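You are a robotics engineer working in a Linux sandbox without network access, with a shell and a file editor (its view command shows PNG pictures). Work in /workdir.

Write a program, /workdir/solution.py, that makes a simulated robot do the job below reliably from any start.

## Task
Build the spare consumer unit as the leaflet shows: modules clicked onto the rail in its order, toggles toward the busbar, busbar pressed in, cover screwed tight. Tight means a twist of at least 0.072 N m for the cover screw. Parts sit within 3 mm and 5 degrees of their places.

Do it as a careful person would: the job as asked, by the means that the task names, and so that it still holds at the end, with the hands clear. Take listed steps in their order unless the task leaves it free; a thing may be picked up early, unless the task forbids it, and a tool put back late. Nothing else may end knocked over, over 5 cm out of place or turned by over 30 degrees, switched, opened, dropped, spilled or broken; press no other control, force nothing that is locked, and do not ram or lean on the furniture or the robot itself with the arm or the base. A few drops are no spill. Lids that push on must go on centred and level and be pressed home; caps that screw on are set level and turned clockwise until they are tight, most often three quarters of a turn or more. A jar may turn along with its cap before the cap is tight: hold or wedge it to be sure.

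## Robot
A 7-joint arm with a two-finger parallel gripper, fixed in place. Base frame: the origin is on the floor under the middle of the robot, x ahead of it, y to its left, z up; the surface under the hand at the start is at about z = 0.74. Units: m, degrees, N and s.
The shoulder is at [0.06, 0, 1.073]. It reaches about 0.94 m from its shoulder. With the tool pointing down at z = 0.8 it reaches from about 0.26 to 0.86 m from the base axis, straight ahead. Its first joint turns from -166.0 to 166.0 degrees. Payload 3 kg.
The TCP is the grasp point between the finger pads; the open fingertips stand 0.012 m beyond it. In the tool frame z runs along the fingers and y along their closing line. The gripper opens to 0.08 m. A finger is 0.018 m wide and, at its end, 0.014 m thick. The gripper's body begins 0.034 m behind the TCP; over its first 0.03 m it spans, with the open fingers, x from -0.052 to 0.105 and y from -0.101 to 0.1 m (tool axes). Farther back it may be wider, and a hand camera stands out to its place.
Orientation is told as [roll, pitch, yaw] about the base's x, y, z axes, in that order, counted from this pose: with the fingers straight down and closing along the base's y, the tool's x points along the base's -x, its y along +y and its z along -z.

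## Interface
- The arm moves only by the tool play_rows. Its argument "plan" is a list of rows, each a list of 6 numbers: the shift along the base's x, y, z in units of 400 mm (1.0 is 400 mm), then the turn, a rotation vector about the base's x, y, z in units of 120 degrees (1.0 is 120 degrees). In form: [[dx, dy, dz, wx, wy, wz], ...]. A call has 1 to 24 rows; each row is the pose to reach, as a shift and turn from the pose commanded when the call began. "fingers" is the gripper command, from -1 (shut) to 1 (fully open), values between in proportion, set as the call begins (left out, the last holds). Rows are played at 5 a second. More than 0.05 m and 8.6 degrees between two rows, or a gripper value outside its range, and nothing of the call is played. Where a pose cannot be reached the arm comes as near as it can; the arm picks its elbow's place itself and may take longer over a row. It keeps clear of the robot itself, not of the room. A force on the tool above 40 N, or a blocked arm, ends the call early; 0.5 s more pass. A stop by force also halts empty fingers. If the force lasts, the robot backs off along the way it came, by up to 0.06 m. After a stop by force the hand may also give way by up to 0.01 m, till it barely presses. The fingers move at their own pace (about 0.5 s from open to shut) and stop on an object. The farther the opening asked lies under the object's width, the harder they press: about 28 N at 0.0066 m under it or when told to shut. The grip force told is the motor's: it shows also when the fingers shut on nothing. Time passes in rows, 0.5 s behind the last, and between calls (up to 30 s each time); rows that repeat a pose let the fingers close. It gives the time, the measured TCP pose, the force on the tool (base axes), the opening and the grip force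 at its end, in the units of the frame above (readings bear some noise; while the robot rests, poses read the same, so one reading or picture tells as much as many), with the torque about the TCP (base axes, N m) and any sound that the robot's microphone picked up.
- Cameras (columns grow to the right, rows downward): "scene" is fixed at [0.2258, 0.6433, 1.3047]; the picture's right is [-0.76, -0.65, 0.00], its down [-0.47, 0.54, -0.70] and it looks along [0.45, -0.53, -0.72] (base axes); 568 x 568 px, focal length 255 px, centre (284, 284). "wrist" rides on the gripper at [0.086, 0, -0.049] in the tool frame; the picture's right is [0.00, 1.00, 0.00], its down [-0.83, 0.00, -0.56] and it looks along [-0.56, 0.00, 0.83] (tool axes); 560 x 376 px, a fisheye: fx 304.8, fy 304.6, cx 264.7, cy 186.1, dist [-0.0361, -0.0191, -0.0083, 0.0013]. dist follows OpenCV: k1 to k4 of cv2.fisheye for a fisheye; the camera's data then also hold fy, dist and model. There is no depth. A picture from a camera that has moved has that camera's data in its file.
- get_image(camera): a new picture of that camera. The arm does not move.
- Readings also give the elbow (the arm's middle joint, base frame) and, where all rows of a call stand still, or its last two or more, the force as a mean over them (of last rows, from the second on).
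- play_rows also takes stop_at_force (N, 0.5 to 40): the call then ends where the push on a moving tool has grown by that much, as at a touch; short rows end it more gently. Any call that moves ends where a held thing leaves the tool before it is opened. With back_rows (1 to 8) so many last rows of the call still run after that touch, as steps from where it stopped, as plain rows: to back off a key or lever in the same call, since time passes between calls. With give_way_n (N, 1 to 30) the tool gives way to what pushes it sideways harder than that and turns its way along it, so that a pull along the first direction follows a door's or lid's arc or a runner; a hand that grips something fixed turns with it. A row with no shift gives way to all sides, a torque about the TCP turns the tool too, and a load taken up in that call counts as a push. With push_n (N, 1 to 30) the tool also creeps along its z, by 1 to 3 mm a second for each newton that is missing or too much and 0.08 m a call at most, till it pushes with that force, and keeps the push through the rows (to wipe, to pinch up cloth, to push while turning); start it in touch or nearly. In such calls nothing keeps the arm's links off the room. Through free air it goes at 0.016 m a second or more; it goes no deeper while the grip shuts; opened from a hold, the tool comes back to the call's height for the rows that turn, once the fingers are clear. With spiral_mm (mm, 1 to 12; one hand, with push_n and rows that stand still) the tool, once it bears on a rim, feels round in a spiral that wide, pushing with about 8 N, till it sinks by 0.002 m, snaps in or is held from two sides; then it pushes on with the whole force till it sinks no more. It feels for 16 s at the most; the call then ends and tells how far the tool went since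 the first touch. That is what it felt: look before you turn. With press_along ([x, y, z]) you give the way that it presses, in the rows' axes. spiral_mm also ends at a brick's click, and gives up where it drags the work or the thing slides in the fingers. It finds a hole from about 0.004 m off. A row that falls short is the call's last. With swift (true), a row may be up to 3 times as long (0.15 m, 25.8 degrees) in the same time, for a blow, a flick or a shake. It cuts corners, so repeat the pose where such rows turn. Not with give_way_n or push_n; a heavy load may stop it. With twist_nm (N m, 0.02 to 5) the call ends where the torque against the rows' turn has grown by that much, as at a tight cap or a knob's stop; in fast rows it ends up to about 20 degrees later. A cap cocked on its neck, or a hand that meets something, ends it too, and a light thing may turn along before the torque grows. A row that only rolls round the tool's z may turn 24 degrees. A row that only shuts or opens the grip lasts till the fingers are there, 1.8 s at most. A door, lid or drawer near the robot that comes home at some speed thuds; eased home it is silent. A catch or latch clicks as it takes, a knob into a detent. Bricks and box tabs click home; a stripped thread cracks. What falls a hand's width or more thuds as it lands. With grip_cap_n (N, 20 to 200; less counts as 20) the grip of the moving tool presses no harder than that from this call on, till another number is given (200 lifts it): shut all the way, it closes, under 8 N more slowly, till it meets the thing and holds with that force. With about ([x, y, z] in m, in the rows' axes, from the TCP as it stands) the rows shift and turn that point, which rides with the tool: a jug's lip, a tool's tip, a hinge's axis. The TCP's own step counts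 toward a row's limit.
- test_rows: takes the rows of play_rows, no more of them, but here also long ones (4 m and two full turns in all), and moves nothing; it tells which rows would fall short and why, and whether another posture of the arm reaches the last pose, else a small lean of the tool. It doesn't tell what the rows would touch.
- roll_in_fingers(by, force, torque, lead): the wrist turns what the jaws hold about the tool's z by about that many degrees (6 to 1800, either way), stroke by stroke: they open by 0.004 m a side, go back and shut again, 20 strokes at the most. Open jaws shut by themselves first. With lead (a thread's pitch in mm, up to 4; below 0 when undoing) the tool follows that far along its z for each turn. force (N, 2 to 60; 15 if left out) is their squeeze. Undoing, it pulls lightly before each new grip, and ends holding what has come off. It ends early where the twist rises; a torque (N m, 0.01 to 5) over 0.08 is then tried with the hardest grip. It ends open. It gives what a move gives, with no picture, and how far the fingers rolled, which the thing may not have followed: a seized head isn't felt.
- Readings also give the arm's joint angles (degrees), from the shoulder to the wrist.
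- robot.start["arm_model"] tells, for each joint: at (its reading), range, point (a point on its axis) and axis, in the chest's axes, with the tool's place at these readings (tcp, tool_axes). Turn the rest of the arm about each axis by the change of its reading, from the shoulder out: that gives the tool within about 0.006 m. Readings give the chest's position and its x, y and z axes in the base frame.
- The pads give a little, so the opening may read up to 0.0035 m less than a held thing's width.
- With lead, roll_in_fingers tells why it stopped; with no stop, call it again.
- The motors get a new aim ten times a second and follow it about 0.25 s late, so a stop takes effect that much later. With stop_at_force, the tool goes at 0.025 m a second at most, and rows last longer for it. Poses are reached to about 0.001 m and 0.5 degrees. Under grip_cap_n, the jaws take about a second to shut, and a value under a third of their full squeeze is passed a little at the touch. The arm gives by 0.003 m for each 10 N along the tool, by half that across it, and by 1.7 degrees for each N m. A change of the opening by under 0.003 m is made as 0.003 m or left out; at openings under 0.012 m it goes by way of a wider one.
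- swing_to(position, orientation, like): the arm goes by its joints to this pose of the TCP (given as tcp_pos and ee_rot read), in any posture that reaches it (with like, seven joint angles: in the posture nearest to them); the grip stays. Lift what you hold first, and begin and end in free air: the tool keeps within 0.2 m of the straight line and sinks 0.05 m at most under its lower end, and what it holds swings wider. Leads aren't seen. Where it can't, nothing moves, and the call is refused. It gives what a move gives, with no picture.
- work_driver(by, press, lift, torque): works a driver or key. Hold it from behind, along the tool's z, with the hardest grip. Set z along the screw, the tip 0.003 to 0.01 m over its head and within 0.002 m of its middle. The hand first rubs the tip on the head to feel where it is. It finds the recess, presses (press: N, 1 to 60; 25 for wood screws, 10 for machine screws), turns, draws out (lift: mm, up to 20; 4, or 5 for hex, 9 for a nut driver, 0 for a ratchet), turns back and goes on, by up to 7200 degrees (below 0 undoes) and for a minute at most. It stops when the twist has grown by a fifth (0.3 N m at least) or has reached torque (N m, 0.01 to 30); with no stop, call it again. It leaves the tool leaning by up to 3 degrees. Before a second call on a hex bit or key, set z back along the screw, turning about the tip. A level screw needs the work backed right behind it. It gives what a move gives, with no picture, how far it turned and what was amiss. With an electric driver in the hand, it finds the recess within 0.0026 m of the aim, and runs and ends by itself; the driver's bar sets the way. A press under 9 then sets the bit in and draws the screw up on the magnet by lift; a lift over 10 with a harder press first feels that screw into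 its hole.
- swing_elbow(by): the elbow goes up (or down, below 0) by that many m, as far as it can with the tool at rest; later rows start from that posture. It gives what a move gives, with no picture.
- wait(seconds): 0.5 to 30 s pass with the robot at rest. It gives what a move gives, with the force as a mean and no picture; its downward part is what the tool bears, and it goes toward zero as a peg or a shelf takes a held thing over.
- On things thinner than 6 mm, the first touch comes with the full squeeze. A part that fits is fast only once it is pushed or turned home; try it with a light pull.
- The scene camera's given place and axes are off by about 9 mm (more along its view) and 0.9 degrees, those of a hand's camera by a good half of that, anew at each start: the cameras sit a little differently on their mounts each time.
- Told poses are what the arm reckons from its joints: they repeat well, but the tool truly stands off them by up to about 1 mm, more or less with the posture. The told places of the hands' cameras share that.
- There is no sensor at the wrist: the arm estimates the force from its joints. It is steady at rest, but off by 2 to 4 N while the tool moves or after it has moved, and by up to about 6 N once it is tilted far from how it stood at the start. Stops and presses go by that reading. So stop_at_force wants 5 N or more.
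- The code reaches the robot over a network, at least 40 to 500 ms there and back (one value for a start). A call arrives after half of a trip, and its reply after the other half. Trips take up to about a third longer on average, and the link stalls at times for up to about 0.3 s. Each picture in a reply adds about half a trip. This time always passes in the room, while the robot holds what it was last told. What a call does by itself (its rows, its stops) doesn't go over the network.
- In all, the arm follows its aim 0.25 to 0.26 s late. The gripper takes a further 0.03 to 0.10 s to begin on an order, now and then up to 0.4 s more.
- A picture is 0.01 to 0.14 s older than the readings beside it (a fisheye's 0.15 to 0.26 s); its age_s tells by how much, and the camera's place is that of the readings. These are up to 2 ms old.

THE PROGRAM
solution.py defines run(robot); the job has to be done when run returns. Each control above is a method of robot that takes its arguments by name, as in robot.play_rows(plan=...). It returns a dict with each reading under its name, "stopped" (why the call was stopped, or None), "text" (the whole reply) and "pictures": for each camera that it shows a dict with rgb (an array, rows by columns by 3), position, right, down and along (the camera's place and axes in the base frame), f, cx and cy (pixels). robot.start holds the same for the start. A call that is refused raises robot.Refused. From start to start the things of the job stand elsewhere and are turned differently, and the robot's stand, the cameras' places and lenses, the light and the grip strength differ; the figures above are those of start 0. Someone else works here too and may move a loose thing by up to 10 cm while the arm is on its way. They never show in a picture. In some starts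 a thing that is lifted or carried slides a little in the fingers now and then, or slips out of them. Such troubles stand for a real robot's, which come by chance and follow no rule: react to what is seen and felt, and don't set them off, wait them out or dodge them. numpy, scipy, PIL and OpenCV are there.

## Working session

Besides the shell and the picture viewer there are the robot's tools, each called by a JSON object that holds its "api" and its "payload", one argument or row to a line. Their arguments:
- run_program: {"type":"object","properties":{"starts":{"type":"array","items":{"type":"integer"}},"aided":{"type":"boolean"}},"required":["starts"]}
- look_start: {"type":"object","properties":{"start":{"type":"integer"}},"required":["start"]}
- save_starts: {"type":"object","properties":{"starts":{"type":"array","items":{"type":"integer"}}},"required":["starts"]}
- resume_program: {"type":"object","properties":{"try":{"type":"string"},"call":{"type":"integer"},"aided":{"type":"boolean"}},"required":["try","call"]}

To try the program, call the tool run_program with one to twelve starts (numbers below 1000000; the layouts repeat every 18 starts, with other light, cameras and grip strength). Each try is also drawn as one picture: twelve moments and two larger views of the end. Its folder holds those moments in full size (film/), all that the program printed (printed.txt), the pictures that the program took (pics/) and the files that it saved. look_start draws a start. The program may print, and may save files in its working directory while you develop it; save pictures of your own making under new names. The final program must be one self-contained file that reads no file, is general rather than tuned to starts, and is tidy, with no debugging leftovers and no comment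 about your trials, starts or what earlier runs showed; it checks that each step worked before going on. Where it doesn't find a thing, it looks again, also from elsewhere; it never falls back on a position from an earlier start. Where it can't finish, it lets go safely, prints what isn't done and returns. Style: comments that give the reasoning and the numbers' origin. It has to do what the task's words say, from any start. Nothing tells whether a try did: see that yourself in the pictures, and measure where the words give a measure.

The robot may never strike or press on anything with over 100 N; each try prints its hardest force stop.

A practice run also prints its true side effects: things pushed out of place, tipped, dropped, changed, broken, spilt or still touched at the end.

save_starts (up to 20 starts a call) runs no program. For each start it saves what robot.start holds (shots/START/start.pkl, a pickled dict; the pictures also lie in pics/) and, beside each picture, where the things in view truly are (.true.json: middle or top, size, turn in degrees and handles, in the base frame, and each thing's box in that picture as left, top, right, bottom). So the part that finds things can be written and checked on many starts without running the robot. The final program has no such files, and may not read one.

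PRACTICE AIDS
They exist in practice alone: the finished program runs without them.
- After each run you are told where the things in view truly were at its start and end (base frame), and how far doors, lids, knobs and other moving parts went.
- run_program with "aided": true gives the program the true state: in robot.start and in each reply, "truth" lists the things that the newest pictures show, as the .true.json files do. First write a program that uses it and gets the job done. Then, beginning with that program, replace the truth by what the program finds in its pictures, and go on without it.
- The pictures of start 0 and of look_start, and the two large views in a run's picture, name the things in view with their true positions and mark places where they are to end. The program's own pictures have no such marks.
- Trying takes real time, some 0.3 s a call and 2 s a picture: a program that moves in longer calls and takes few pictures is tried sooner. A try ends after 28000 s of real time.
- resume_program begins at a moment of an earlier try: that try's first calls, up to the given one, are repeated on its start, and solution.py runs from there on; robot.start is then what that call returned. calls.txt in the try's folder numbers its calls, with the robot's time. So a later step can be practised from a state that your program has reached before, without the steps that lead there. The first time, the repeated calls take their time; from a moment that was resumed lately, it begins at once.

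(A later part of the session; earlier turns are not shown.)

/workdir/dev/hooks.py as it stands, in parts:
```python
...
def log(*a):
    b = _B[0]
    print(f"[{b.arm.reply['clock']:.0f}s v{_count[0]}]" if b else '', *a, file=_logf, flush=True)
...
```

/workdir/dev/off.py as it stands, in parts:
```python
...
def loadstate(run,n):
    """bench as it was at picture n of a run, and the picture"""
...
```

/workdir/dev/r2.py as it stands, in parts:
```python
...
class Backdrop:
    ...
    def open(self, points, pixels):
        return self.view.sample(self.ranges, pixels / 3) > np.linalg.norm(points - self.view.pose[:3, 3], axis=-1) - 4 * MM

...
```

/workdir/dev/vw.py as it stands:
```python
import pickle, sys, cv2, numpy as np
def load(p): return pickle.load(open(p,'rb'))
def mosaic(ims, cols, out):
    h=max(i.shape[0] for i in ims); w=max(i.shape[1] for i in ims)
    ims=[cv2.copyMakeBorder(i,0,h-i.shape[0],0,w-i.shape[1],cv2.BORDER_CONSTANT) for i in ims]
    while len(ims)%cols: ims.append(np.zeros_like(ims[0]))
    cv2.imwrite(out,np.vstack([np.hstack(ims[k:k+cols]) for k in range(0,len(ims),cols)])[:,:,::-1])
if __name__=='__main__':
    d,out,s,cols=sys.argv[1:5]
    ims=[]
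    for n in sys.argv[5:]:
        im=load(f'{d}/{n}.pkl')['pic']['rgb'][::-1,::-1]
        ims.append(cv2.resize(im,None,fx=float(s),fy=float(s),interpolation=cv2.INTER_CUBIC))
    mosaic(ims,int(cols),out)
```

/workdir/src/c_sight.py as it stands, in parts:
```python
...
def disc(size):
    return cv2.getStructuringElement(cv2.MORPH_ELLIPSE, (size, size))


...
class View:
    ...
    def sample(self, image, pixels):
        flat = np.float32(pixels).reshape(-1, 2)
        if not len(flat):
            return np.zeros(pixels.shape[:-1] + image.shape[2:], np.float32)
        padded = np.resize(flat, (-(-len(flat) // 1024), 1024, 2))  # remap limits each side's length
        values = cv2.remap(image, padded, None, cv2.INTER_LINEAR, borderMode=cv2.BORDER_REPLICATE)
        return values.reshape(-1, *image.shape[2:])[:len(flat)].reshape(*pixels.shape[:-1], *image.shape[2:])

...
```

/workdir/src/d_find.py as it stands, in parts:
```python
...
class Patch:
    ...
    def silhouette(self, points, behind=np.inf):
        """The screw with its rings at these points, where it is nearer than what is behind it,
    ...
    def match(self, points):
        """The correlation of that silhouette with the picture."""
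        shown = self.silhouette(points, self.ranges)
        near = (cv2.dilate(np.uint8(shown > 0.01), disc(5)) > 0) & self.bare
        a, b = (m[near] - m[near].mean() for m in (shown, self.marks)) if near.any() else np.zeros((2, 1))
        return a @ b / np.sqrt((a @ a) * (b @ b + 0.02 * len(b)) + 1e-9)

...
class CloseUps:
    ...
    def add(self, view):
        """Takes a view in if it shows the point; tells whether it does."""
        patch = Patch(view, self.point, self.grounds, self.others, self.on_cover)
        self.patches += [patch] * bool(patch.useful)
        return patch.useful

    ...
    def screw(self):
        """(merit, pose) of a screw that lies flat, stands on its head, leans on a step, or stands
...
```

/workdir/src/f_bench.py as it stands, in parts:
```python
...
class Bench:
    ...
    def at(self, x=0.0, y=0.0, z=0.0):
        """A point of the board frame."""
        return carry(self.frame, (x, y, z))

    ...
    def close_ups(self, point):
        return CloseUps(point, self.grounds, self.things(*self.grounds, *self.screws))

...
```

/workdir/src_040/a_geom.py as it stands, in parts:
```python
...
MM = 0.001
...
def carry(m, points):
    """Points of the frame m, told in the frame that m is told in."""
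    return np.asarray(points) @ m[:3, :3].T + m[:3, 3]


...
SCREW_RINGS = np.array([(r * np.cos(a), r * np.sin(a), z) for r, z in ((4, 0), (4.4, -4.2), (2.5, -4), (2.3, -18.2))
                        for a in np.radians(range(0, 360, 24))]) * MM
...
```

```bash
cd /workdir; cat dev/hooks.py; grep -n "passed its limit" runs/041_start64/log.txt | cut -c1-300
```

```text
# ---- development hooks
import pickle, time, sys
_count = [0]
_B = [None]
def _saving_snap(self):
    _B[0] = self
    r = self.arm.listen(self.arm.robot.get_image(camera="wrist")); picture = r["pictures"]["wrist"]
    if r.get('heard'): log('heard in get_image', r['heard'])
    _count[0] += 1
    p = {k: v for k, v in picture.items() if k != 'rgb'}
    p['jpg'] = cv2.imencode('.jpg', np.asarray(picture['rgb']), [cv2.IMWRITE_JPEG_QUALITY, 98, cv2.IMWRITE_JPEG_SAMPLING_FACTOR, cv2.IMWRITE_JPEG_SAMPLING_FACTOR_444])[1]
    pickle.dump(dict(pic=p, tool=self.arm.pose, opening=self.arm.opening, mount=self.mount.error, white=self.mount.white, base=self.base.pose,
                     clock=self.arm.reply['clock'], leaflet=self.leaflet.pose, board=self.board.pose,
                     held=self.held and (self.loose + self.screws).index(self.held), in_hand=self.in_hand,
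                     things=[(t.name, t.pose, t.mounted) for t in self.loose + self.screws]), open(f'v{_count[0]:03d}.pkl', 'wb'))
    view = View(picture, self.arm.pose, self.arm.opening, self.mount); view.number = _count[0]
    return view
Bench.snap = _saving_snap
_logf = open('log.txt', 'w')
def log(*a):
    b = _B[0]
    print(f"[{b.arm.reply['clock']:.0f}s v{_count[0]}]" if b else '', *a, file=_logf, flush=True)
def tell(p, shape=None):
    if p is None: return 'none'
    l = inverse(_B[0].frame) @ p; m = (carry(l, shape.middle) if shape else l[:3, 3]) * 1000
    return f"({m[0]:.1f},{m[1]:.1f},{m[2]:.1f}) up{np.round(l[2,:3],2).tolist()} yaw{bearing(l[:3,0] if abs(l[2,0])<.7 else l[:3,1]):.1f}"
def telltool(p):
    t = inverse(_B[0].frame) @ p
    return f"({t[0,3]*1e3:.1f},{t[1,3]*1e3:.1f},{t[2,3]*1e3:.1f}) y{wrap(tool_yaw(t)):.0f} p{np.degrees(np.arcsin(t[2,0])):.0f}"
def wrapf(owner, name, after):
    f = getattr(owner, name) if owner else globals()[name]
    def g(*a, **k):
        try: r = f(*a, **k)
        except Trouble as e:
            log(name, 'TROUBLE', e); raise
        try: after(r, *a, **{n: v for n, v in k.items() if n != 'spare'})
        except Exception as e: log('HOOK', name, repr(e))
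        return r
    setattr(owner, name, g) if owner else globals().__setitem__(name, g)
def _mv(m, *a):
    log('move', m.part.name, tell(m.start, m.part.shape), telltool(m.start @ m.grip.tool), '->', tell(m.goal, m.part.shape), telltool(m.goal @ m.grip.tool), f'w{m.grip.width*1e3:.0f} cost {m.cost:.1f}', 'FINAL' * m.final)
wrapf(None, 'next_move', _mv)
wrapf(None, 'find', lambda r, t, *a: log('find', t.name, round(r[0], 2), tell(r[1], t.shape)))
_measure = measure
def measure(t, views, *a):
    r = _measure(t, views, *a)
    if len(views) <= 3 and (len(views) >= 2 or r < 0.3) and sys._getframe(1).f_code.co_name != 'rolled_fits': log('  measure', t.name, len(views), round(r, 2), tell(t.pose, t.shape))
    return r
wrapf(Bench, 'review', lambda r, *a: r and log('gone', [t.name for t in r]))
wrapf(Hand, 'take', lambda r, h, *a: log('take', r, 'w', h.arm.opening))
wrapf(Hand, 'feel', lambda r, h, *a, **k: log('  feel', r, tell(h.held_pose) if h.bench.held else telltool(h.arm.pose), 'F', h.arm.force))
_inspect = Hand.inspect
def _ins(h, *a, **k):
    old = h.bench.in_hand
    try: return _inspect(h, *a, **k)
    finally:
        d = h.bench.in_hand @ inverse(old)
        log('inspect', np.round(d[:3, 3] * 1e3, 1), np.round(np.degrees(rotation_between(old, h.bench.in_hand)), 1))
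Hand.inspect = _ins
def _play(r, arm, *a, **k):
    extra = [l for l in arm.reply['text'].split('\n') if not l.startswith(('clock','tcp_pos','ee_rot','force:','ft_torque','gripper_width','finger_force','joint','elbow','chest','mean force')) and 'as much as was asked' not in l and not l.startswith('stops so far')]
    if extra: log('    !', ' / '.join(extra)[:300], 'F', arm.force, 'w', arm.opening, 'q', arm.reply['joint angles'] if 'snap' not in extra[0] else '')
wrapf(Arm, 'play', _play)
wrapf(Arm, 'lift_elbow', _play)
wrapf(Arm, 'move', lambda *a, **k: None)
wrapf(Hand, 'sighting', lambda r, h, *g: r is not None and log('  sighting', np.round((r @ inverse(h.bench.in_hand))[:3, 3] * 1e3, 1), np.round(np.degrees(rotation_between(h.bench.in_hand, r)), 1)))
wrapf(Hand, 'press', lambda r, h, *a: log('  press', r, tell(h.held_pose) if h.bench.held else telltool(h.arm.pose), 'F', h.arm.force))
def resume(robot, run, n):
    """state of an earlier try at its picture n"""
    start = robot.start
    robot.start = {**pickle.load(open(f"/workdir/shots/{int(run.split('start')[1]) % 18}/start.pkl", 'rb'))}
    arm = Arm(robot); b = Bench(arm); robot.start = start; arm._note(start); arm.aim = arm.pose
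    d = pickle.load(open(f'/workdir/runs/{run}/v{n:03d}.pkl', 'rb'))
    b.mount.error = d['mount']; b.mount.white = d['white']; b.base.pose = d['base']; b.board.pose = d.get('board', d['base']); b.leaflet.pose = d['leaflet']
    for t, (nm, p, m) in zip(b.loose + b.screws, d['things']): t.pose, t.mounted = p, m
    _B[0] = b
    return arm, b, Hand(b)
def _reaches(self, goals):
    try: t = self.robot.test_rows(plan=self._rows(goals))["text"]
    except self.robot.Refused as e: t = 'refused ' + str(e)
    if 'every row is in reach' not in t: log('    test', telltool(goals[-1]), t[:200].replace('\n', ' / '), np.round(self.reply['joint angles']).tolist())
    return 'every row is in reach' in t
Arm.reaches = _reaches
wrapf(Hand, 'free', lambda *a: log('freed'))
wrapf(Bench, 'travel', lambda r, b, *a: (abs(b.arm.reply['joint angles'][4]) > 90 or abs(b.arm.reply['joint angles'][2]) > 60) and log('    posture', np.round(b.arm.reply['joint angles']).tolist()))
for _n in ('mount_module', 'mount_busbar', 'mount_cover', 'set_screw'): wrapf(Job, _n, lambda r, j, *a, n=_n: log('DONE', n, *[t.name for t in a], 'catches', j.arm.catches))
for _n in ('rescue', 'check_catches'): wrapf(Job, _n, lambda *a: None)
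wrapf(CloseUps, 'screw', lambda r, c: log('  screw', len(c.patches), round(r[0], 2), tell(r[1], SCREW)))
wrapf(Bench, 'align', lambda r, b, v: log('  align', tell(b.base.pose)))
wrapf(Hand, 'touch', lambda r, *a: log('  touch', round(r * 1e3, 1)))
wrapf(Hand, 'lower_to', lambda r, h, p, g: log('  lowered', tell(p.pose, p.shape), telltool(h.arm.pose)))
_height = Job.height
def _h(j):
    r = _height(j)
    if j.bench.held.shape is SCREW: log('    tip', (carry(inverse(j.bench.base.pose) @ j.hand.held_pose, (0, 0, -.018)) * 1e3).round(1), j.arm.force, j.arm.opening)
    return r
Job.height = _h
wrapf(None, 'find_tip', lambda r, *a: log('  tip', round(r[0], 2), (r[1] * 1e3).round(1)))
wrapf(Screwdriver, 'land', lambda r, s, screw, *a: log('  land', r, 'expected', round((screw.pose[2,3]-s.level-RECESS) * 1e3, 2), 'is', round(s.height() * 1e3, 2), (np.array(a)*1e3).round(1)))
def _roll(r, s, angles, **k):
    if angles[-1]: log('    roll', round(angles[-1]), r, 'h', round(s.height() * 1e3, 2), 'T', s.arm.reply['ft_torque'][2], 'F', s.arm.force[2], 'w', s.arm.opening, 'q7', s.arm.reply['joint angles'][6], 'lag', round(wrap(tool_yaw(s.arm.pose) - tool_yaw(s.arm.aim)), 1))
wrapf(Screwdriver, 'roll', _roll)
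for _n in ('take', 'put_back', 'tighten', 'pivot'): wrapf(Screwdriver, _n, lambda r, s, *a, n=_n: log('DONE driver', n, s.arm.opening, telltool(s.arm.pose)))
wrapf(Screwdriver, 'gauge', lambda *a: None)
wrapf(Screwdriver, 'withdraw', lambda *a: None)
wrapf(Job, 'recover', lambda *a: None)
wrapf(Job, 'return_driver', lambda r, j: log('DONE return', tell(j.bench.driver.pose, DRIVER), 'home', tell(j.bench.driver.home, DRIVER)))
import traceback
_build = Job.build
def _b(j):
    try: _build(j)
    except Exception:
        log(traceback.format_exc()); raise
    finally: print('clock', round(j.arm.reply['clock']), 'cpu', round(time.process_time()), 'heard', dict(j.arm.heard))
Job.build = _b
wrapf(Job, 'peck', lambda r, j, *a: log('  peck', r.round(1), a[1]))
wrapf(Job, 'insert', lambda *a: None)
wrapf(None, 'find_tumbled', lambda r, t, *a: log('tumbled', t.name, round(r[0], 2), tell(r[1], t.shape)))
_note0 = Arm._note
def _capped(arm, reply):
    if reply['clock'] > CAP[0]: CAP[0] += 100; raise RuntimeError('dev time cap')
    return _note0(arm, reply)
CAP = [3300]
Arm._note = _capped
wrapf(Job, 'mount_next', lambda *a: None)
196:[669s v77]     ! stopped in row 7: the force on the tool passed its limit at 40 N (the readings are from after the stop); the commanded pose is now the measured one F [-0.2 -0.5  0.2] w 0.0395 q [44.9, 26.0, -7.4, 146.3, -15.1, -4.0, 26.0]
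```

```bash
cd /workdir; W=220 ./lg runs/041_start64 630 720 "zzzz" | head -50; echo; grep -n "screw" runs/041_start48/log.txt | head -30 | cut -c1-200
```

```text
2:[71s v19] find screwdriver 0.31 (-114.9,-295.4,11.8) up[0.0, 1.0, 0.05] yaw-180.0
13:[104s v20]   screw 1 0.92 (-114.1,35.2,3.7) up[0.0, 0.99, 0.16] yaw-54.8
14:[108s v21]   screw 2 0.89 (-114.5,35.4,3.7) up[0.0, 0.99, 0.16] yaw-53.5
15:[114s v22]   screw 1 0.9 (-160.4,-286.7,3.7) up[-0.0, 0.99, 0.16] yaw127.1
16:[118s v23]   screw 2 0.48 (-160.4,-286.7,3.7) up[-0.0, 0.99, 0.16] yaw127.2
17:[123s v24]   screw 1 0.65 (131.8,173.0,-8.3) up[-0.0, 0.99, 0.16] yaw-10.6
18:[125s v25]   screw 2 0.65 (132.5,173.0,-8.3) up[-0.0, 0.99, 0.16] yaw-21.3
19:[128s v26]   screw 3 0.63 (132.6,173.4,-8.3) up[-0.0, 0.99, 0.16] yaw-22.7
25:[140s v27]   screw 4 0.51 (135.3,166.6,-8.3) up[0.0, 0.99, 0.16] yaw-118.0
28:[233s v48]   screw 1 0.68 (133.2,173.2,-8.3) up[-0.0, 0.99, 0.16] yaw-22.6
29:[235s v49]   screw 2 0.69 (133.5,173.0,-8.3) up[-0.0, 0.99, 0.16] yaw-29.4
30:[238s v50]   screw 3 0.65 (133.0,173.3,-8.3) up[-0.0, 0.99, 0.16] yaw-23.3
36:[251s v51]   screw 4 0.56 (134.1,173.1,-8.3) up[-0.0, 0.99, 0.16] yaw-33.8
41:[263s v52]   screw 1 0.73 (200.5,207.1,-8.3) up[-0.0, 0.99, 0.16] yaw-21.2
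42:[270s v54]   screw 1 0.73 (200.3,207.3,-8.3) up[-0.0, 0.99, 0.16] yaw-24.4
43:[270s v54] next_move TROUBLE there is no way to take the cover screw
44:[270s v54] rescue TROUBLE there is no way to take the cover screw
46:[292s v56]   screw 1 0.71 (200.1,207.5,-8.3) up[-0.0, 0.99, 0.16] yaw-21.4
47:[292s v56] next_move TROUBLE there is no way to take the cover screw
48:[292s v56] rescue TROUBLE there is no way to take the cover screw
50:[314s v58]   screw 1 0.73 (200.5,207.8,-8.3) up[-0.0, 0.99, 0.16] yaw-22.6
51:[314s v58] next_move TROUBLE there is no way to take the cover screw
52:[314s v58] rescue TROUBLE there is no way to take the cover screw
54:[336s v60]   screw 1 0.73 (201.4,207.8,-8.3) up[-0.0, 0.99, 0.16] yaw-27.1
55:[336s v60] next_move TROUBLE there is no way to take the cover screw
56:[336s v60] rescue TROUBLE there is no way to take the cover screw
58:[358s v62]   screw 1 0.72 (200.7,207.6,-8.3) up[-0.0, 0.99, 0.16] yaw-30.0
59:[358s v62] next_move TROUBLE there is no way to take the cover screw
60:[358s v62] rescue TROUBLE there is no way to take the cover screw
62:[379s v64]   screw 1 0.71 (200.5,207.3,-8.3) up[-0.0, 0.99, 0.16] yaw-26.3grep: /workdir/runs/runs/041_start64/log.txt: No such file or directory
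```

```bash
cd /workdir; ./o v1.py runs/041_start48 2 1.3 22 23 >/dev/null 2>&1 || ./o v1.py 041_start48 2 1.3 22 23; cat dev/v1.py; cat dev/off.py
```

```text
# ./o v1.py RUN cols scale n...   plain pictures
from off import *
run,cols,sc=sys.argv[1],int(sys.argv[2]),float(sys.argv[3])
ims=[]
for n in sys.argv[4:]:
    v=loadv(f'/workdir/runs/{run}/v{int(n):03d}.pkl'); im=np.ascontiguousarray(cv2.resize(v.raw,None,fx=sc,fy=sc,interpolation=cv2.INTER_AREA if sc<1 else cv2.INTER_CUBIC)[::-1,::-1])
    cv2.putText(im,n,(5,20),0,.7,(0,255,0),2); ims.append(im)
mosaic(ims,cols,'/workdir/pics/a.png')
"""offline access to the library and to saved views"""
import glob, pickle, sys, time
exec(''.join(open(f).read() for f in sorted(glob.glob('/workdir/src/[a-z]_*.py'))))
from vw import mosaic
def loadv(path, mount=None):
    d = pickle.load(open(path, 'rb')); p = dict(d['pic']); p['rgb'] = cv2.imdecode(p['jpg'], 1)
    if mount is None: mount = Mount(); mount.error = d['mount']
    v = View(p, d['tool'], d['opening'], mount); v.d = d; v.raw = p['rgb']; return v
def draw(v, things, sc=1.5, others=(), crop=None, color=(255,0,255)):
    im = cv2.resize(v.raw, None, fx=sc, fy=sc, interpolation=cv2.INTER_CUBIC); U=[]
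    for t in things:
        if t.pose is None: continue
        uv = v.outline(t, [o for o in (*others,*things) if o is not t and o.pose is not None])[1]; U.append(uv)
        for u in (uv+.5)*sc-.5: cv2.circle(im,(int(u[0]*16),int(u[1]*16)),9,color,-1,cv2.LINE_AA,4)
    if crop and U and len(U:=np.vstack(U)):
        a=np.maximum(U.min(0)-crop,0)*sc; b=(U.max(0)+crop)*sc; im=im[int(a[1]):int(b[1]),int(a[0]):int(b[0])]
    return np.ascontiguousarray(im[::-1, ::-1])

def loadrun(k, first=-17, last=None):
    fs = sorted(glob.glob(f'/workdir/data/{k}/v*.pkl'))
    d = pickle.load(open(fs[-1], 'rb')); m = Mount(); m.error = d['mount']
    return [loadv(f, m) for f in fs[first:last]], d['base']

def setwhite(views, B):
    base = Thing('base', BASE, B); w = []
    for v in views:
        px, pa = v.faces(base, ()); w.append(v.sample(v.rgb, v.project(px[pa == 'white'])))
    w = np.vstack(w); w = w[w.max(1) < 248]
    views[0].mount.white = np.median(w / w[:, 1:2], 0) * np.percentile(w[:, 1], 80)
def tell(t, B):
    if t.pose is None: return 'none'
    l = inverse(B) @ t.pose; m = carry(l, t.shape.middle) * 1000
    return f"({m[0]:.1f},{m[1]:.1f},{m[2]:.1f}) up{np.round(l[2,:3],2).tolist()} yaw{bearing(l[:3,0] if abs(l[2,0])<.7 else l[:3,1]):.0f}"

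S={n:module_shape(*a) for n,a in dict(red=(1,'red','black'),green=(1,'green','black'),blue=(1,'blue','black'),yellow=(1,'yellow','black'),main=(2,'white','red'),safety=(2,'grey','black'),blank=(1,'black',None)).items()}
S.update(cover=COVER,driver=DRIVER,busbar=BUSBAR,base=BASE,board=BOARD,leaflet=LEAFLET,screw=SCREW)
def loadworld(k):
    views,B=loadrun(k,-17,None); th,e,w=pickle.load(open(f'/workdir/data/things{k}.pkl','rb'))
    views[0].mount.error=e; views[0].mount.white=w
    return views,[Thing(n,S[n],p) for n,p in th],th[0][1]
def joints(k): return Joints(pickle.load(open(f'/workdir/shots/{k}/start.pkl','rb')))
def tellmove(m,B,shape):
    if m is None: return None
    def one(p):
        t=inverse(B)@p@m.grip.tool
        return f"{tell(Thing('',shape,p),B)} tool yaw {wrap(tool_yaw(t)):.0f} pitch {np.degrees(np.arcsin(t[2,0])):.0f}"
    return f"{one(m.start)} -> {one(m.goal)} w{m.grip.width*1000:.0f} {'FINAL' if m.final else ''}"

class FakeArm:
    def __init__(s,k=0):
        s.robot=type('R',(),{})(); s.robot.start=pickle.load(open(f'/workdir/shots/{k}/start.pkl','rb'))
        s.joints=Joints(s.robot.start); s.pose=s.aim=read_pose(s.robot.start); s.opening=.08; s.reply=s.robot.start
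def loadstate(run,n):
    """bench as it was at picture n of a run, and the picture"""
    k=int(run.split('start')[1])%18
    d=pickle.load(open(f'/workdir/runs/{run}/v{n:03d}.pkl','rb'))
    b=Bench(FakeArm(k)); b.mount.error=d['mount']; b.mount.white=d['white']; b.base.pose=d['base']; b.board.pose=d.get('board',d['base']); b.leaflet.pose=d['leaflet']
    for t,(nm,p,m) in zip(b.loose+b.screws,d['things']): t.pose,t.mounted=p,m
    b.in_hand=d['in_hand']; b.arm.pose=b.arm.aim=d['tool']; b.arm.opening=d['opening']
    if d['held'] is not None: b.held=(b.loose+b.screws)[d['held']]
    return b,loadv(f'/workdir/runs/{run}/v{n:03d}.pkl',b.mount)
```

```bash
cd /workdir; W=220 ./lg 041_start64 630 720 "zzzz" | head -50; ./o v1.py 041_start48 2 1.3 22 23 24 52
```

```text
[630s v74] take True w 0.0445
[634s v75]   sighting [-0.2 -0.3  0.3] [-0.3  0.2 -0.5]
[634s v75] inspect [0. 0. 0.] [0. 0. 0.]
[634s v75]   align (0.7,0.3,0.0) yaw0.1
[638s v75]   feel False (0.8,93.2,20.9) yaw-0.3 F [ 1.3 -2.4 -0.7]
[646s v75]   feel True (0.9,90.5,7.8) up[0.01, -0.0, 1.0] yaw0.2 F [ 0.8 -0.7 -0.7]
[651s v75]     ! heard: snap F [-1.2 -1.3 17.6] w 0.0445 q 
[652s v75]   press True (0.5,90.4,6.4) yaw0.1 F [ 1.1 -0.4 -1.4]
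[655s v75] DONE mount_module blank module catches 9
[658s v76] move busbar (-158.8,107.4,4.2) up[-1.0, 0.0, -0.0] yaw-62.3 (-173.6,99.6,14.6) y28 p-12 -> (-203.4,300.0,-0.6) up[-0.47, -0.0, 0.88] yaw0.0 (-204.8,300.0,19.1) y-180 p50 w28 cost 4.8 
[664s v77]   measure busbar 2 0.69 (-158.5,107.2,4.2) up[-1.0, 0.0, -0.0] yaw-62.3
[667s v77]   feel False (-173.9,98.7,19.8) y28 p-12 F [ 0.6 -0.3  1.8]
[669s v77]     ! stopped in row 7: the force on the tool passed its limit at 40 N F [-0.2 -0.5  0.2] w 0.0395 q [44.9, 26.0, -7.4, 146.3, -15.1, -4.0, 26.0]
[671s v77]   feel True (-173.8,99.7,13.2) y28 p-12 F [-0.4 -0.7  2.8]
[674s v77]   lowered (-158.5,107.2,3.5) up[-1.0, 0.0, -0.0] yaw-62.3 (-172.4,98.5,13.7) y28 p-12
[676s v78]   sighting [ 0.2  0.2 -0.4] [ 0.  -2.4  0.5]
[677s v78] take True w 0.0272
[684s v78]     posture [55.0, 34.0, 9.0, 118.0, -93.0, 47.0, -38.0]
[684s v79]   sighting [ 0.5  0.3 -0.9] [-0.2 -0.5  0. ]
[684s v79] inspect [0. 0. 0.] [0. 0. 0.]
[690s v79]   feel True (-210.2,299.2,-13.1) up[-0.47, 0.0, 0.88] yaw0.1 F [-0.3  1.4 -0.2]
[699s v80] move busbar (-203.5,299.5,-0.6) up[-0.47, 0.0, 0.88] yaw0.0 (-204.5,299.5,18.4) y0 p3 -> (-34.8,9.2,54.7) yaw0.1 (-44.6,9.2,71.0) y0 p-25 w28 cost 0.3 FINAL
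[704s v81]   measure busbar 2 0.66 (-203.6,299.4,-0.6) up[-0.54, 0.0, 0.84] yaw0.2
[704s v81] take False w 0.04
[704s v81] move busbar (-203.6,299.4,-0.6) up[-0.54, 0.0, 0.84] yaw0.2 (-203.2,299.4,18.5) y0 p7 -> (-34.8,9.2,54.7) yaw0.1 (-44.6,9.2,71.0) y0 p-25 w28 cost 0.3 FINAL
[707s v82]   measure busbar 3 0.64 (-203.6,299.5,-0.5) up[-0.54, 0.0, 0.84] yaw0.1
[710s v82]   feel False (-203.5,299.4,18.1) y0 p8 F [ 1.3 -1.3 -0.3]
[713s v82]   lowered (-203.6,299.5,-0.5) up[-0.54, 0.0, 0.84] yaw0.1 (-203.3,299.3,19.3) y0 p8
[715s v83]   sighting [ 1.4 -0.1 -0.1] [ 0.2 -3.2  0.3]
[716s v83] take True w 0.0269
[720s v84]   sighting [-1.7  0.   0.3] [-0.   3.6  0.2]
[720s v84] inspect [0. 0. 0.] [0. 0. 0.]
[720s v84]   align (1.3,1.5,0.0) yaw0.0
```

View /workdir/pics/a.png

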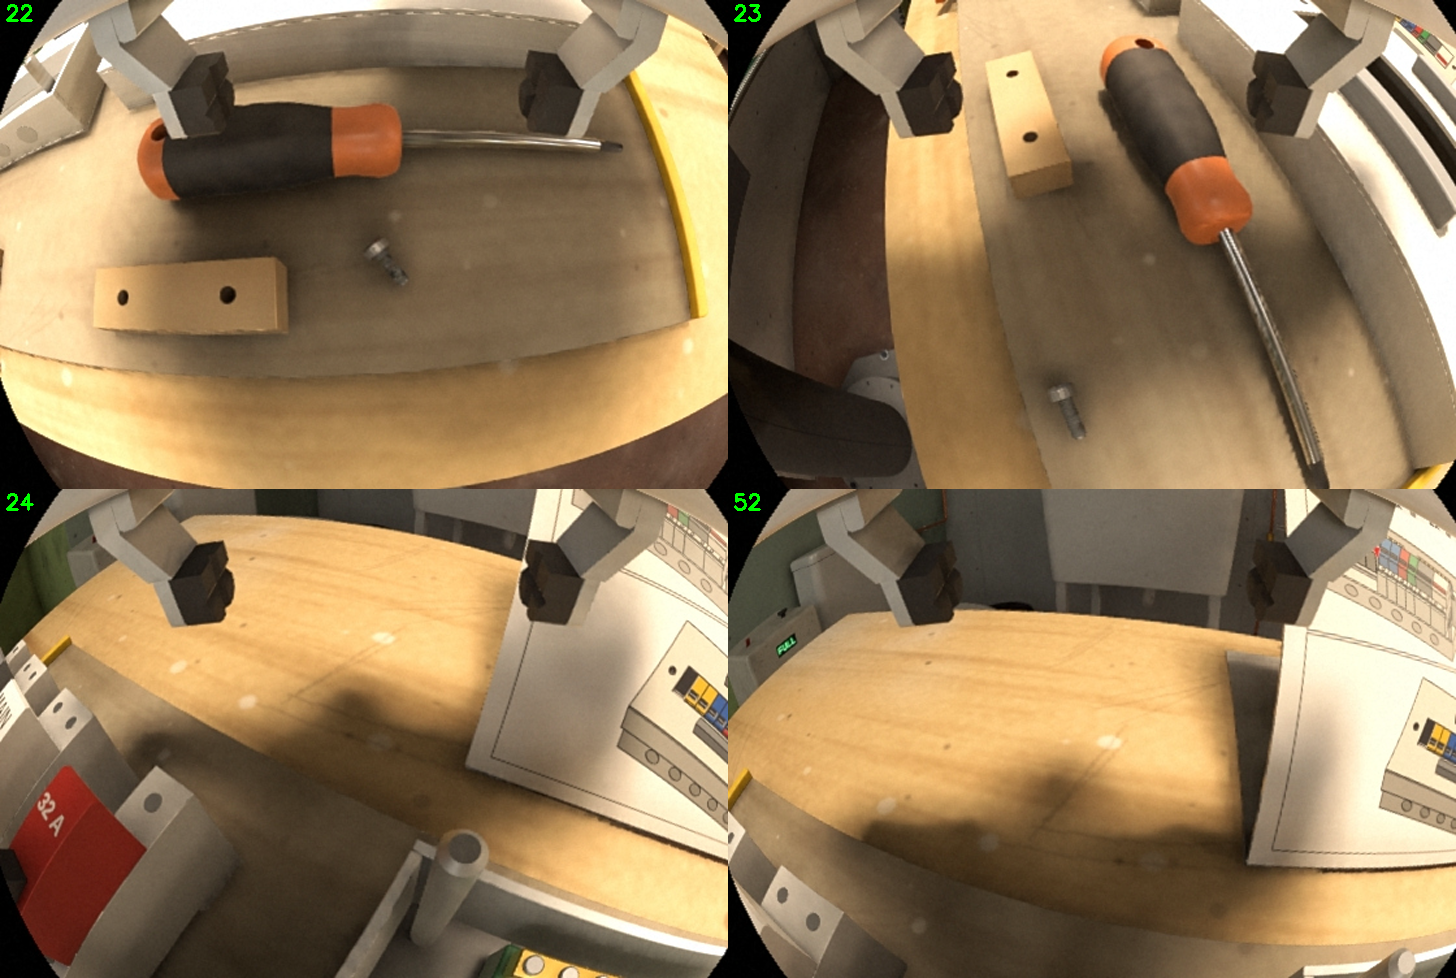

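```bash
cd /workdir; cat > dev/m1.py <<'E'
import glob,re,sys
rows=[]
for f in sorted(glob.glob('/workdir/runs/0[34]*_start*/log.txt')):
    run=f.split('/')[-2]
    if int(run[:3])<33: continue
    seq=None
    for l in open(f):
        m=re.match(r'\[(\d+)s v(\d+)\]   screw (\d) ([-\d.]+) \(([-\d.]+),([-\d.]+),([-\d.]+)\)(.*)',l)
        if m:
            n=int(m[3])
            if n==1 or seq is None or n!=seq[-1][1]+1:
                seq=[]; rows.append((run,seq))
            seq.append((int(m[2]),n,float(m[4]),(round(float(m[5])),round(float(m[6])),round(float(m[7])))))
import collections
h=collections.Counter(int(s[-1][2]*20)/20 for r,s in rows); print(sorted(h.items()))
for r,s in rows:
    if 0.55<s[-1][2]<0.78 or max(x[2] for x in s)>0.75 and s[-1][2]<0.78: print(r,'v%d'%s[-1][0],[x[2] for x in s],s[-1][3])
E
python3 dev/m1.py; sed -n '/def tone/,/^    def /p;/def paint/,/^    def /p' src/c_sight.py
```

```text
[(0.05, 1), (0.1, 1), (0.25, 1), (0.3, 2), (0.35, 8), (0.4, 7), (0.45, 9), (0.5, 7), (0.55, 16), (0.6, 10), (0.65, 5), (0.7, 17), (0.75, 50), (0.8, 63), (0.85, 276), (0.9, 93)]
033_start20 v32 [0.51, 0.8, 0.75, 0.76] (103, -71, -8)
033_start20 v37 [0.78, 0.8, 0.8, 0.34] (83, -74, 5)
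033_start20 v42 [0.81, 0.82, 0.8, 0.77] (103, -71, -8)
033_start20 v58 [0.81, 0.81, 0.77, 0.75] (103, -71, -8)
033_start20 v63 [0.77, 0.8, 0.77, 0.36] (85, -74, 2)
033_start20 v68 [0.79, 0.78, 0.74, 0.74] (103, -71, -8)
033_start22 v23 [0.76, 0.76] (-155, -276, 4)
033_start26 v23 [0.75, 0.77] (106, -289, -8)
033_start35 v32 [0.9, 0.89, 0.59] (-89, -71, 4)
033_start35 v36 [0.9, 0.89, 0.59] (-96, -68, 4)
033_start35 v40 [0.9, 0.87, 0.58] (-96, -66, 4)
033_start35 v44 [0.89, 0.87, 0.62] (-100, -67, 4)
033_start35 v45 [0.66] (-99, -68, 4)
034_start36 v103 [0.65, 0.69, 0.6] (-1, 115, 73)
034_start36 v109 [0.66, 0.71, 0.61, 0.67, 0.66] (1, 113, 72)
034_start36 v112 [0.72, 0.75] (0, 113, 72)
034_start36 v126 [0.77, 0.69, 0.72, 0.7] (0, -113, 71)
034_start38 v24 [0.73, 0.78, 0.76] (104, -73, -8)
034_start38 v30 [0.82, 0.8, 0.77, 0.76, 0.59] (102, -70, -8)
034_start38 v36 [0.8, 0.76, 0.77, 0.71, 0.55] (104, -73, -6)
034_start38 v41 [0.76, 0.78, 0.77, 0.71] (102, -70, -8)
034_start38 v47 [0.81, 0.81, 0.76, 0.75, 0.59] (103, -72, -6)
034_start38 v53 [0.8, 0.78, 0.77, 0.7, 0.55] (103, -74, -8)
034_start38 v59 [0.8, 0.81, 0.76, 0.72, 0.55] (102, -66, -6)
034_start41 v100 [0.69, 0.69, 0.64, 0.69] (2, 114, 73)
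034_start41 v117 [0.74, 0.66, 0.67, 0.72] (1, -113, 71)
034_start44 v21 [0.93, 0.47] (-112, -100, 4)
034_start44 v108 [0.8, 0.76, 0.76] (105, -290, -7)
034_start44 v123 [0.67, 0.7, 0.66, 0.69] (0, 114, 71)
034_start44 v133 [0.88, 0.9, 0.6] (-92, -80, 4)
034_start44 v137 [0.93, 0.93, 0.62] (-92, -80, 4)
034_start44 v141 [0.9, 0.91, 0.61] (-92, -80, 4)
034_start44 v145 [0.89, 0.92, 0.61] (-92, -80, 4)
034_start45 v21 [0.88, 0.47] (-107, 13, 4)
034_start45 v121 [0.75, 0.62, 0.56] (1, 114, 73)
034_start45 v152 [0.84, 0.42] (26, 160, 4)
034_start45 v156 [0.76, 0.64, 0.6, 0.66] (1, 113, 73)
034_start45 v162 [0.72, 0.69, 0.61, 0.67, 0.63] (2, 117, 72)
034_start45 v163 [0.63] (0, 115, 72)
034_start45 v169 [0.89, 0.45] (23, 157, 4)
034_start45 v174 [0.74, 0.65, 0.58] (-1, 114, 71)
034_start45 v184 [0.64, 0.62, 0.57] (53, -4, 88)
034_start45 v204 [0.63, 0.65, 0.59] (-1, 114, 73)
034_start45 v206 [0.87, 0.44] (18, 164, 4)
034_start47 v127 [0.53, 0.62, 0.56] (-196, -483, -8)
034_start53 v27 [0.89, 0.87, 0.7] (-96, -67, 4)
036_start44 v163 [0.77] (-4, -113, 71)
036_start44 v170 [0.91, 0.79, 0.75] (-6, -114, 71)
036_start44 v171 [0.77] (-6, -114, 71)
036_start44 v178 [0.91, 0.81, 0.76] (-9, -114, 72)
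036_start44 v179 [0.77] (-9, -114, 73)
039_start1 v130 [0.84, 0.81, 0.75, 0.76] (0, 112, 71)
039_start13 v127 [0.78, 0.79, 0.74, 0.77] (1, 114, 72)
039_start13 v139 [0.91, 0.77] (1, -113, 70)
039_start6 v27 [0.81, 0.79, 0.78, 0.77] (106, -194, -2)
039_start6 v150 [0.8, 0.77, 0.77, 0.77, 0.77] (106, -194, -2)
039_start6 v173 [0.84, 0.74, 0.76] (1, -113, 72)
040_start25 v25 [0.75, 0.71, 0.73, 0.73] (-189, -335, 4)
040_start25 v118 [0.81, 0.79, 0.76, 0.77] (0, 112, 72)
040_start25 v123 [0.48, 0.75, 0.76, 0.76] (-188, -334, 4)
040_start32 v119 [0.86, 0.76] (1, -113, 70)
040_start62 v141 [0.77, 0.73, 0.73, 0.73, 0.72] (105, -290, -8)
041_start42 v23 [0.84, 0.76, 0.8, 0.71] (106, -194, -5)
041_start42 v102 [0.91, 0.91, 0.6] (150, -382, -8)
041_start42 v143 [0.87, 0.77] (1, -112, 72)
041_start46 v106 [0.91, 0.91, 0.6] (-159, -384, 4)
041_start46 v127 [0.91, 0.75] (1, -112, 73)
041_start48 v23 [0.9, 0.48] (-160, -287, 4)
041_start48 v51 [0.68, 0.69, 0.65, 0.56] (134, 173, -8)
041_start48 v52 [0.73] (200, 207, -8)
041_start48 v54 [0.73] (200, 207, -8)
041_start48 v56 [0.71] (200, 208, -8)
041_start48 v58 [0.73] (200, 208, -8)
041_start48 v60 [0.73] (201, 208, -8)
041_start48 v62 [0.72] (201, 208, -8)
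041_start48 v64 [0.71] (200, 207, -8)
041_start48 v66 [0.73] (201, 208, -8)
041_start48 v68 [0.72] (201, 207, -8)
041_start64 v110 [0.89, 0.75] (1, -113, 70)
041_start67 v84 [0.82, 0.77] (0, 113, 73)
def paint_maps(rgb, white):
    """For each paint, how likely each pixel is to show it. Shade changes brightness by a
    factor of two, so that counts only for telling white, grey and black apart."""
    log = np.log((rgb + 4) / np.float32(white + 4))
    u, v, bright = log[..., 0] - log[..., 1], log[..., 2] - log[..., 1], log.max(2)
    maps = {}
    for paint, centres in CHROMAS.items():
        spreads = [0.045 + 0.2 * max(0, float(np.hypot(*c)) - 0.2) for c in centres]
        maps[paint] = sum(np.exp(-0.5 * ((u - a) ** 2 + (v - b) ** 2) / s ** 2) / s ** 2
                          for (a, b), s in zip(centres, spreads))
    total = sum(maps.values()) + 0.01
    maps = {paint: like / total for paint, like in maps.items()}

    def above(level):
    def paints(self):
        white = self.mount.white
        if white is None:  # the unit, its cover or the leaflet is then the brightest thing
            pixels = self.rgb[self.rgb.max(2) < 248]
            white = np.median(pixels[pixels[:, 2] >= np.percentile(pixels[:, 2], 96)], 0)
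        return {paint: np.uint8(255 * like) for paint, like in paint_maps(self.rgb, white).items()}

    def paint(self, paint, pixels):
    def tone(self, on_white):
        """A measure in which steel is some 0.2 lower than the ground that it lies on: on the
        warm wood the ratio of red to blue, on white the brightness."""
        log = np.log(self.rgb + 4)
        return 0.5 * log[..., 1] if on_white else log[..., 0] - log[..., 2]

    def distances(self, paint):
```

```bash
cd /workdir; export OMP_NUM_THREADS=1; cat > dev/m2.py <<'E'
from off import *
import re
half=int(sys.argv[1]); k=0
for f in sorted(glob.glob('/workdir/runs/0[34]*_start*/log.txt')):
    run=f.split('/')[-2]
    if int(run[:3])<38: continue
    seen=[]
    for l in open(f):
        m=re.match(r'\[(\d+)s v(\d+)\]   screw 1 ([-\d.]+) \(([-\d.]+),([-\d.]+),([-\d.]+)\)(.*)',l)
        if not m or float(m[3])<0.5: continue
        p=np.array([float(m[i]) for i in (4,5,6)])
        if p[2]>60 or any(np.linalg.norm(p-q)<8 for q in seen): continue
        seen.append(p); k+=1
        if k%2!=half: continue
        try:
            b,v=loadstate(run,int(m[2]))
            c=b.close_ups(b.at(*p*MM)); c.add(v); merit,where=c.screw()
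            pa=c.patches[0]; sh=pa.silhouette(carry(where,SCREW_RINGS),pa.ranges)
            pix=np.stack(np.meshgrid(*[np.arange(120)]*2),-1)+pa.corner
            red=np.log(v.sample(np.float32(v.rgb[...,0]),pix)+4)
            ins=(sh>0.6)&pa.bare; ring=(cv2.dilate(np.uint8(sh>0.01),disc(9))>0)&(sh<0.01)&pa.bare
            d=np.percentile(red[ins],[10,25,50,90])-np.median(red[ring])
            print(run,m[2],round(merit,2),p.round(),d.round(2),'n',ins.sum(),flush=True)
        except Exception as e: print(run,m[2],'ERR',repr(e)[:60])
E
(./o m2.py 0 > /tmp/m2a.txt &) ; ./o m2.py 1 > /tmp/m2b.txt; sleep 8; cat /tmp/m2a.txt /tmp/m2b.txt | sort -k3 -n | cut -c1-110 | head -70; cat /tmp/m2?.txt | wc -l
```

```text
041_start48 24 0.64 [132. 173.  -8.] [-0.03 -0.01  0.02  0.09] n 329
041_start48 52 0.74 [200. 207.  -8.] [-0.01 -0.    0.    0.01] n 211
040_start25 22 0.75 [-189. -335.    4.] [-0.32 -0.17  0.02  0.47] n 545
040_start62 22 0.75 [ 108. -281.   -8.] [-0.28 -0.18 -0.1   0.01] n 280
038_start7 22 0.77 [-189. -336.    4.] [-0.34 -0.22 -0.04  0.46] n 407
039_start2 22 0.77 [104. -72.  -8.] [-0.83 -0.53 -0.16  0.22] n 244
040_start62 137 0.78 [ 104. -288.   -2.] [-0.94 -0.53 -0.26  0.21] n 392
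039_start6 24 0.79 [ 105. -194.   -2.] [-0.28 -0.03  0.13  0.39] n 305
038_start1 22 0.83 [-159. -280.    4.] [-0.19 -0.11  0.01  0.36] n 503
039_start7 22 0.83 [-189. -335.    4.] [-0.27 -0.21 -0.1   0.37] n 405
041_start42 20 0.83 [ 103. -195.    1.] [-0.37 -0.16  0.03  0.4 ] n 280
038_start10 22 0.85 [-170. -233.   11.] [-0.6  -0.49 -0.2   0.02] n 237
039_start6 159 0.85 [ 170. -479.   -8.] [-0.41 -0.33 -0.23  0.04] n 484
039_start6 22 0.85 [-181. -285.    4.] [-0.32 -0.18 -0.02  0.28] n 466
038_start15 22 0.86 [-134. -154.    4.] [-0.31 -0.12  0.06  0.6 ] n 466
041_start46 22 0.86 [-179.   -1.    4.] [-0.29 -0.21 -0.09  0.3 ] n 511
041_start64 22 0.86 [-179.   -1.    3.] [-0.31 -0.18 -0.03  0.41] n 513
041_start64 24 0.86 [-170. -233.   11.] [-0.7  -0.55 -0.33  0.03] n 278
038_start10 20 0.87 [-179.   -1.    3.] [-0.31 -0.16 -0.03  0.35] n 447
039_start13 20 0.87 [ -90. -173.    4.] [-0.21 -0.13 -0.04  0.58] n 336
040_start19 22 0.87 [-159. -280.    4.] [-0.33 -0.21 -0.09  0.39] n 467
040_start25 106 0.87 [-161. -299.    4.] [-0.24 -0.16 -0.    0.54] n 564
040_start25 111 0.87 [ -50. -371.    4.] [-0.37 -0.19 -0.06  0.31] n 575
040_start32 22 0.87 [-212. -290.   -8.] [-0.49 -0.33 -0.03  0.4 ] n 461
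040_start34 23 0.87 [-215. -306.   -8.] [-0.38 -0.18 -0.01  0.25] n 422
040_start39 128 0.87 [-162. -382.    4.] [-0.28 -0.22 -0.08  0.3 ] n 507
041_start40 100 0.87 [-160. -380.    4.] [-0.42 -0.32 -0.22  0.12] n 546
041_start42 110 0.87 [ 181. -432.   -8.] [-0.58 -0.44 -0.24  0.  ] n 409
041_start42 118 0.87 [  91. -489.   -8.] [-0.53 -0.4  -0.21  0.24] n 403
041_start51 123 0.87 [-160.  371.    4.] [-0.72 -0.47 -0.2   0.3 ] n 440
041_start64 91 0.87 [-158. -382.    4.] [-0.43 -0.1   0.08  0.38] n 544
039_start0 22 0.88 [-152. -324.    4.] [-0.21 -0.15 -0.06  0.34] n 476
039_start1 22 0.88 [-159. -280.    4.] [-0.24 -0.1   0.04  0.44] n 506
039_start2 160 0.88 [-150.   99.    4.] [-0.54 -0.38 -0.25  0.37] n 437
039_start6 167 0.88 [  91. -488.   -8.] [-0.5  -0.41 -0.27  0.05] n 474
039_start7 133 0.88 [-161. -299.    4.] [-0.33 -0.22 -0.11  0.38] n 414
040_start25 20 0.88 [-112.  -38.    4.] [-0.27 -0.12  0.02  0.74] n 371
041_start40 117 0.88 [  10. -360.    4.] [-0.37 -0.23 -0.04  0.33] n 547
041_start40 22 0.88 [-154. -276.    4.] [-0.39 -0.26 -0.12  0.31] n 507
041_start51 22 0.88 [-134. -154.    4.] [-0.29 -0.15 -0.01  0.5 ] n 436
039_start7 143 0.89 [-160. -380.    4.] [-0.3  -0.21 -0.13  0.26] n 406
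040_start19 106 0.89 [ -49. -371.    4.] [-0.42 -0.28 -0.15  0.14] n 485
040_start34 109 0.89 [-158. -320.    4.] [-0.26 -0.18 -0.06  0.27] n 424
040_start34 129 0.89 [-156. -501.   -8.] [-0.63 -0.53 -0.34 -0.03] n 416
040_start62 130 0.89 [-141.  372.    4.] [-0.61 -0.29 -0.09  0.37] n 409
041_start40 135 0.89 [  50. -541.   -8.] [-0.64 -0.56 -0.46 -0.05] n 549
041_start42 100 0.89 [ 150. -382.   -8.] [-0.39 -0.3  -0.17  0.01] n 391
041_start42 24 0.89 [-181. -285.    4.] [-0.14  0.01  0.15  0.36] n 406
041_start46 122 0.89 [-141.  310.    4.] [-0.69 -0.45 -0.24  0.24] n 522
041_start46 20 0.89 [-169. -232.   11.] [-0.71 -0.54 -0.36  0.03] n 277
041_start48 22 0.89 [-160. -287.    4.] [-0.24 -0.14 -0.04  0.4 ] n 498
041_start51 20 0.89 [-172. -286.    4.] [-0.3  -0.2  -0.07  0.23] n 431
041_start64 96 0.89 [-150. -491.   -8.] [-0.52 -0.39 -0.31 -0.05] n 528
041_start67 20 0.89 [ -90. -173.    4.] [-0.31 -0.22 -0.09  0.45] n 355
041_start67 79 0.89 [  30. -299.    4.] [-0.09  0.02  0.13  0.37] n 549
038_start0 22 0.9 [-152. -324.    4.] [-0.29 -0.2  -0.01  0.41] n 472
038_start12 22 0.9 [-114.   36.    4.] [-0.18  0.01  0.21  0.58] n 340
038_start12 24 0.9 [-160. -286.    4.] [-0.27 -0.15 -0.05  0.37] n 507
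038_start13 20 0.9 [ -90. -174.    4.] [-0.13 -0.06  0.09  0.56] n 337
038_start7 20 0.9 [-112.  -38.    4.] [-0.15 -0.04  0.08  0.71] n 280
039_start13 120 0.9 [  30. -300.    4.] [-0.11 -0.    0.15  0.41] n 511
039_start13 22 0.9 [-149. -334.    4.] [-0.35 -0.16 -0.03  0.33] n 506
039_start2 186 0.9 [-141.  271.    4.] [-0.5  -0.2  -0.04  0.45] n 457
039_start2 20 0.9 [-165. -301.    4.] [-0.5  -0.29 -0.11  0.42] n 432
039_start7 148 0.9 [-100. -541.   -8.] [-0.72 -0.48 -0.31 -0.12] n 428
040_start25 131 0.9 [-136.  372.    4.] [-0.59 -0.33 -0.1   0.33] n 568
040_start32 20 0.9 [-134. -152.    4.] [-0.22 -0.11  0.02  0.28] n 464
040_start32 97 0.9 [-160. -320.    4.] [-0.2  -0.08  0.03  0.37] n 468
040_start34 20 0.9 [-168.  -65.    4.] [-0.26 -0.19 -0.08  0.2 ] n 411
040_start62 112 0.9 [-151.  100.    4.] [-0.18 -0.08  0.08  0.37] n 406
107
```

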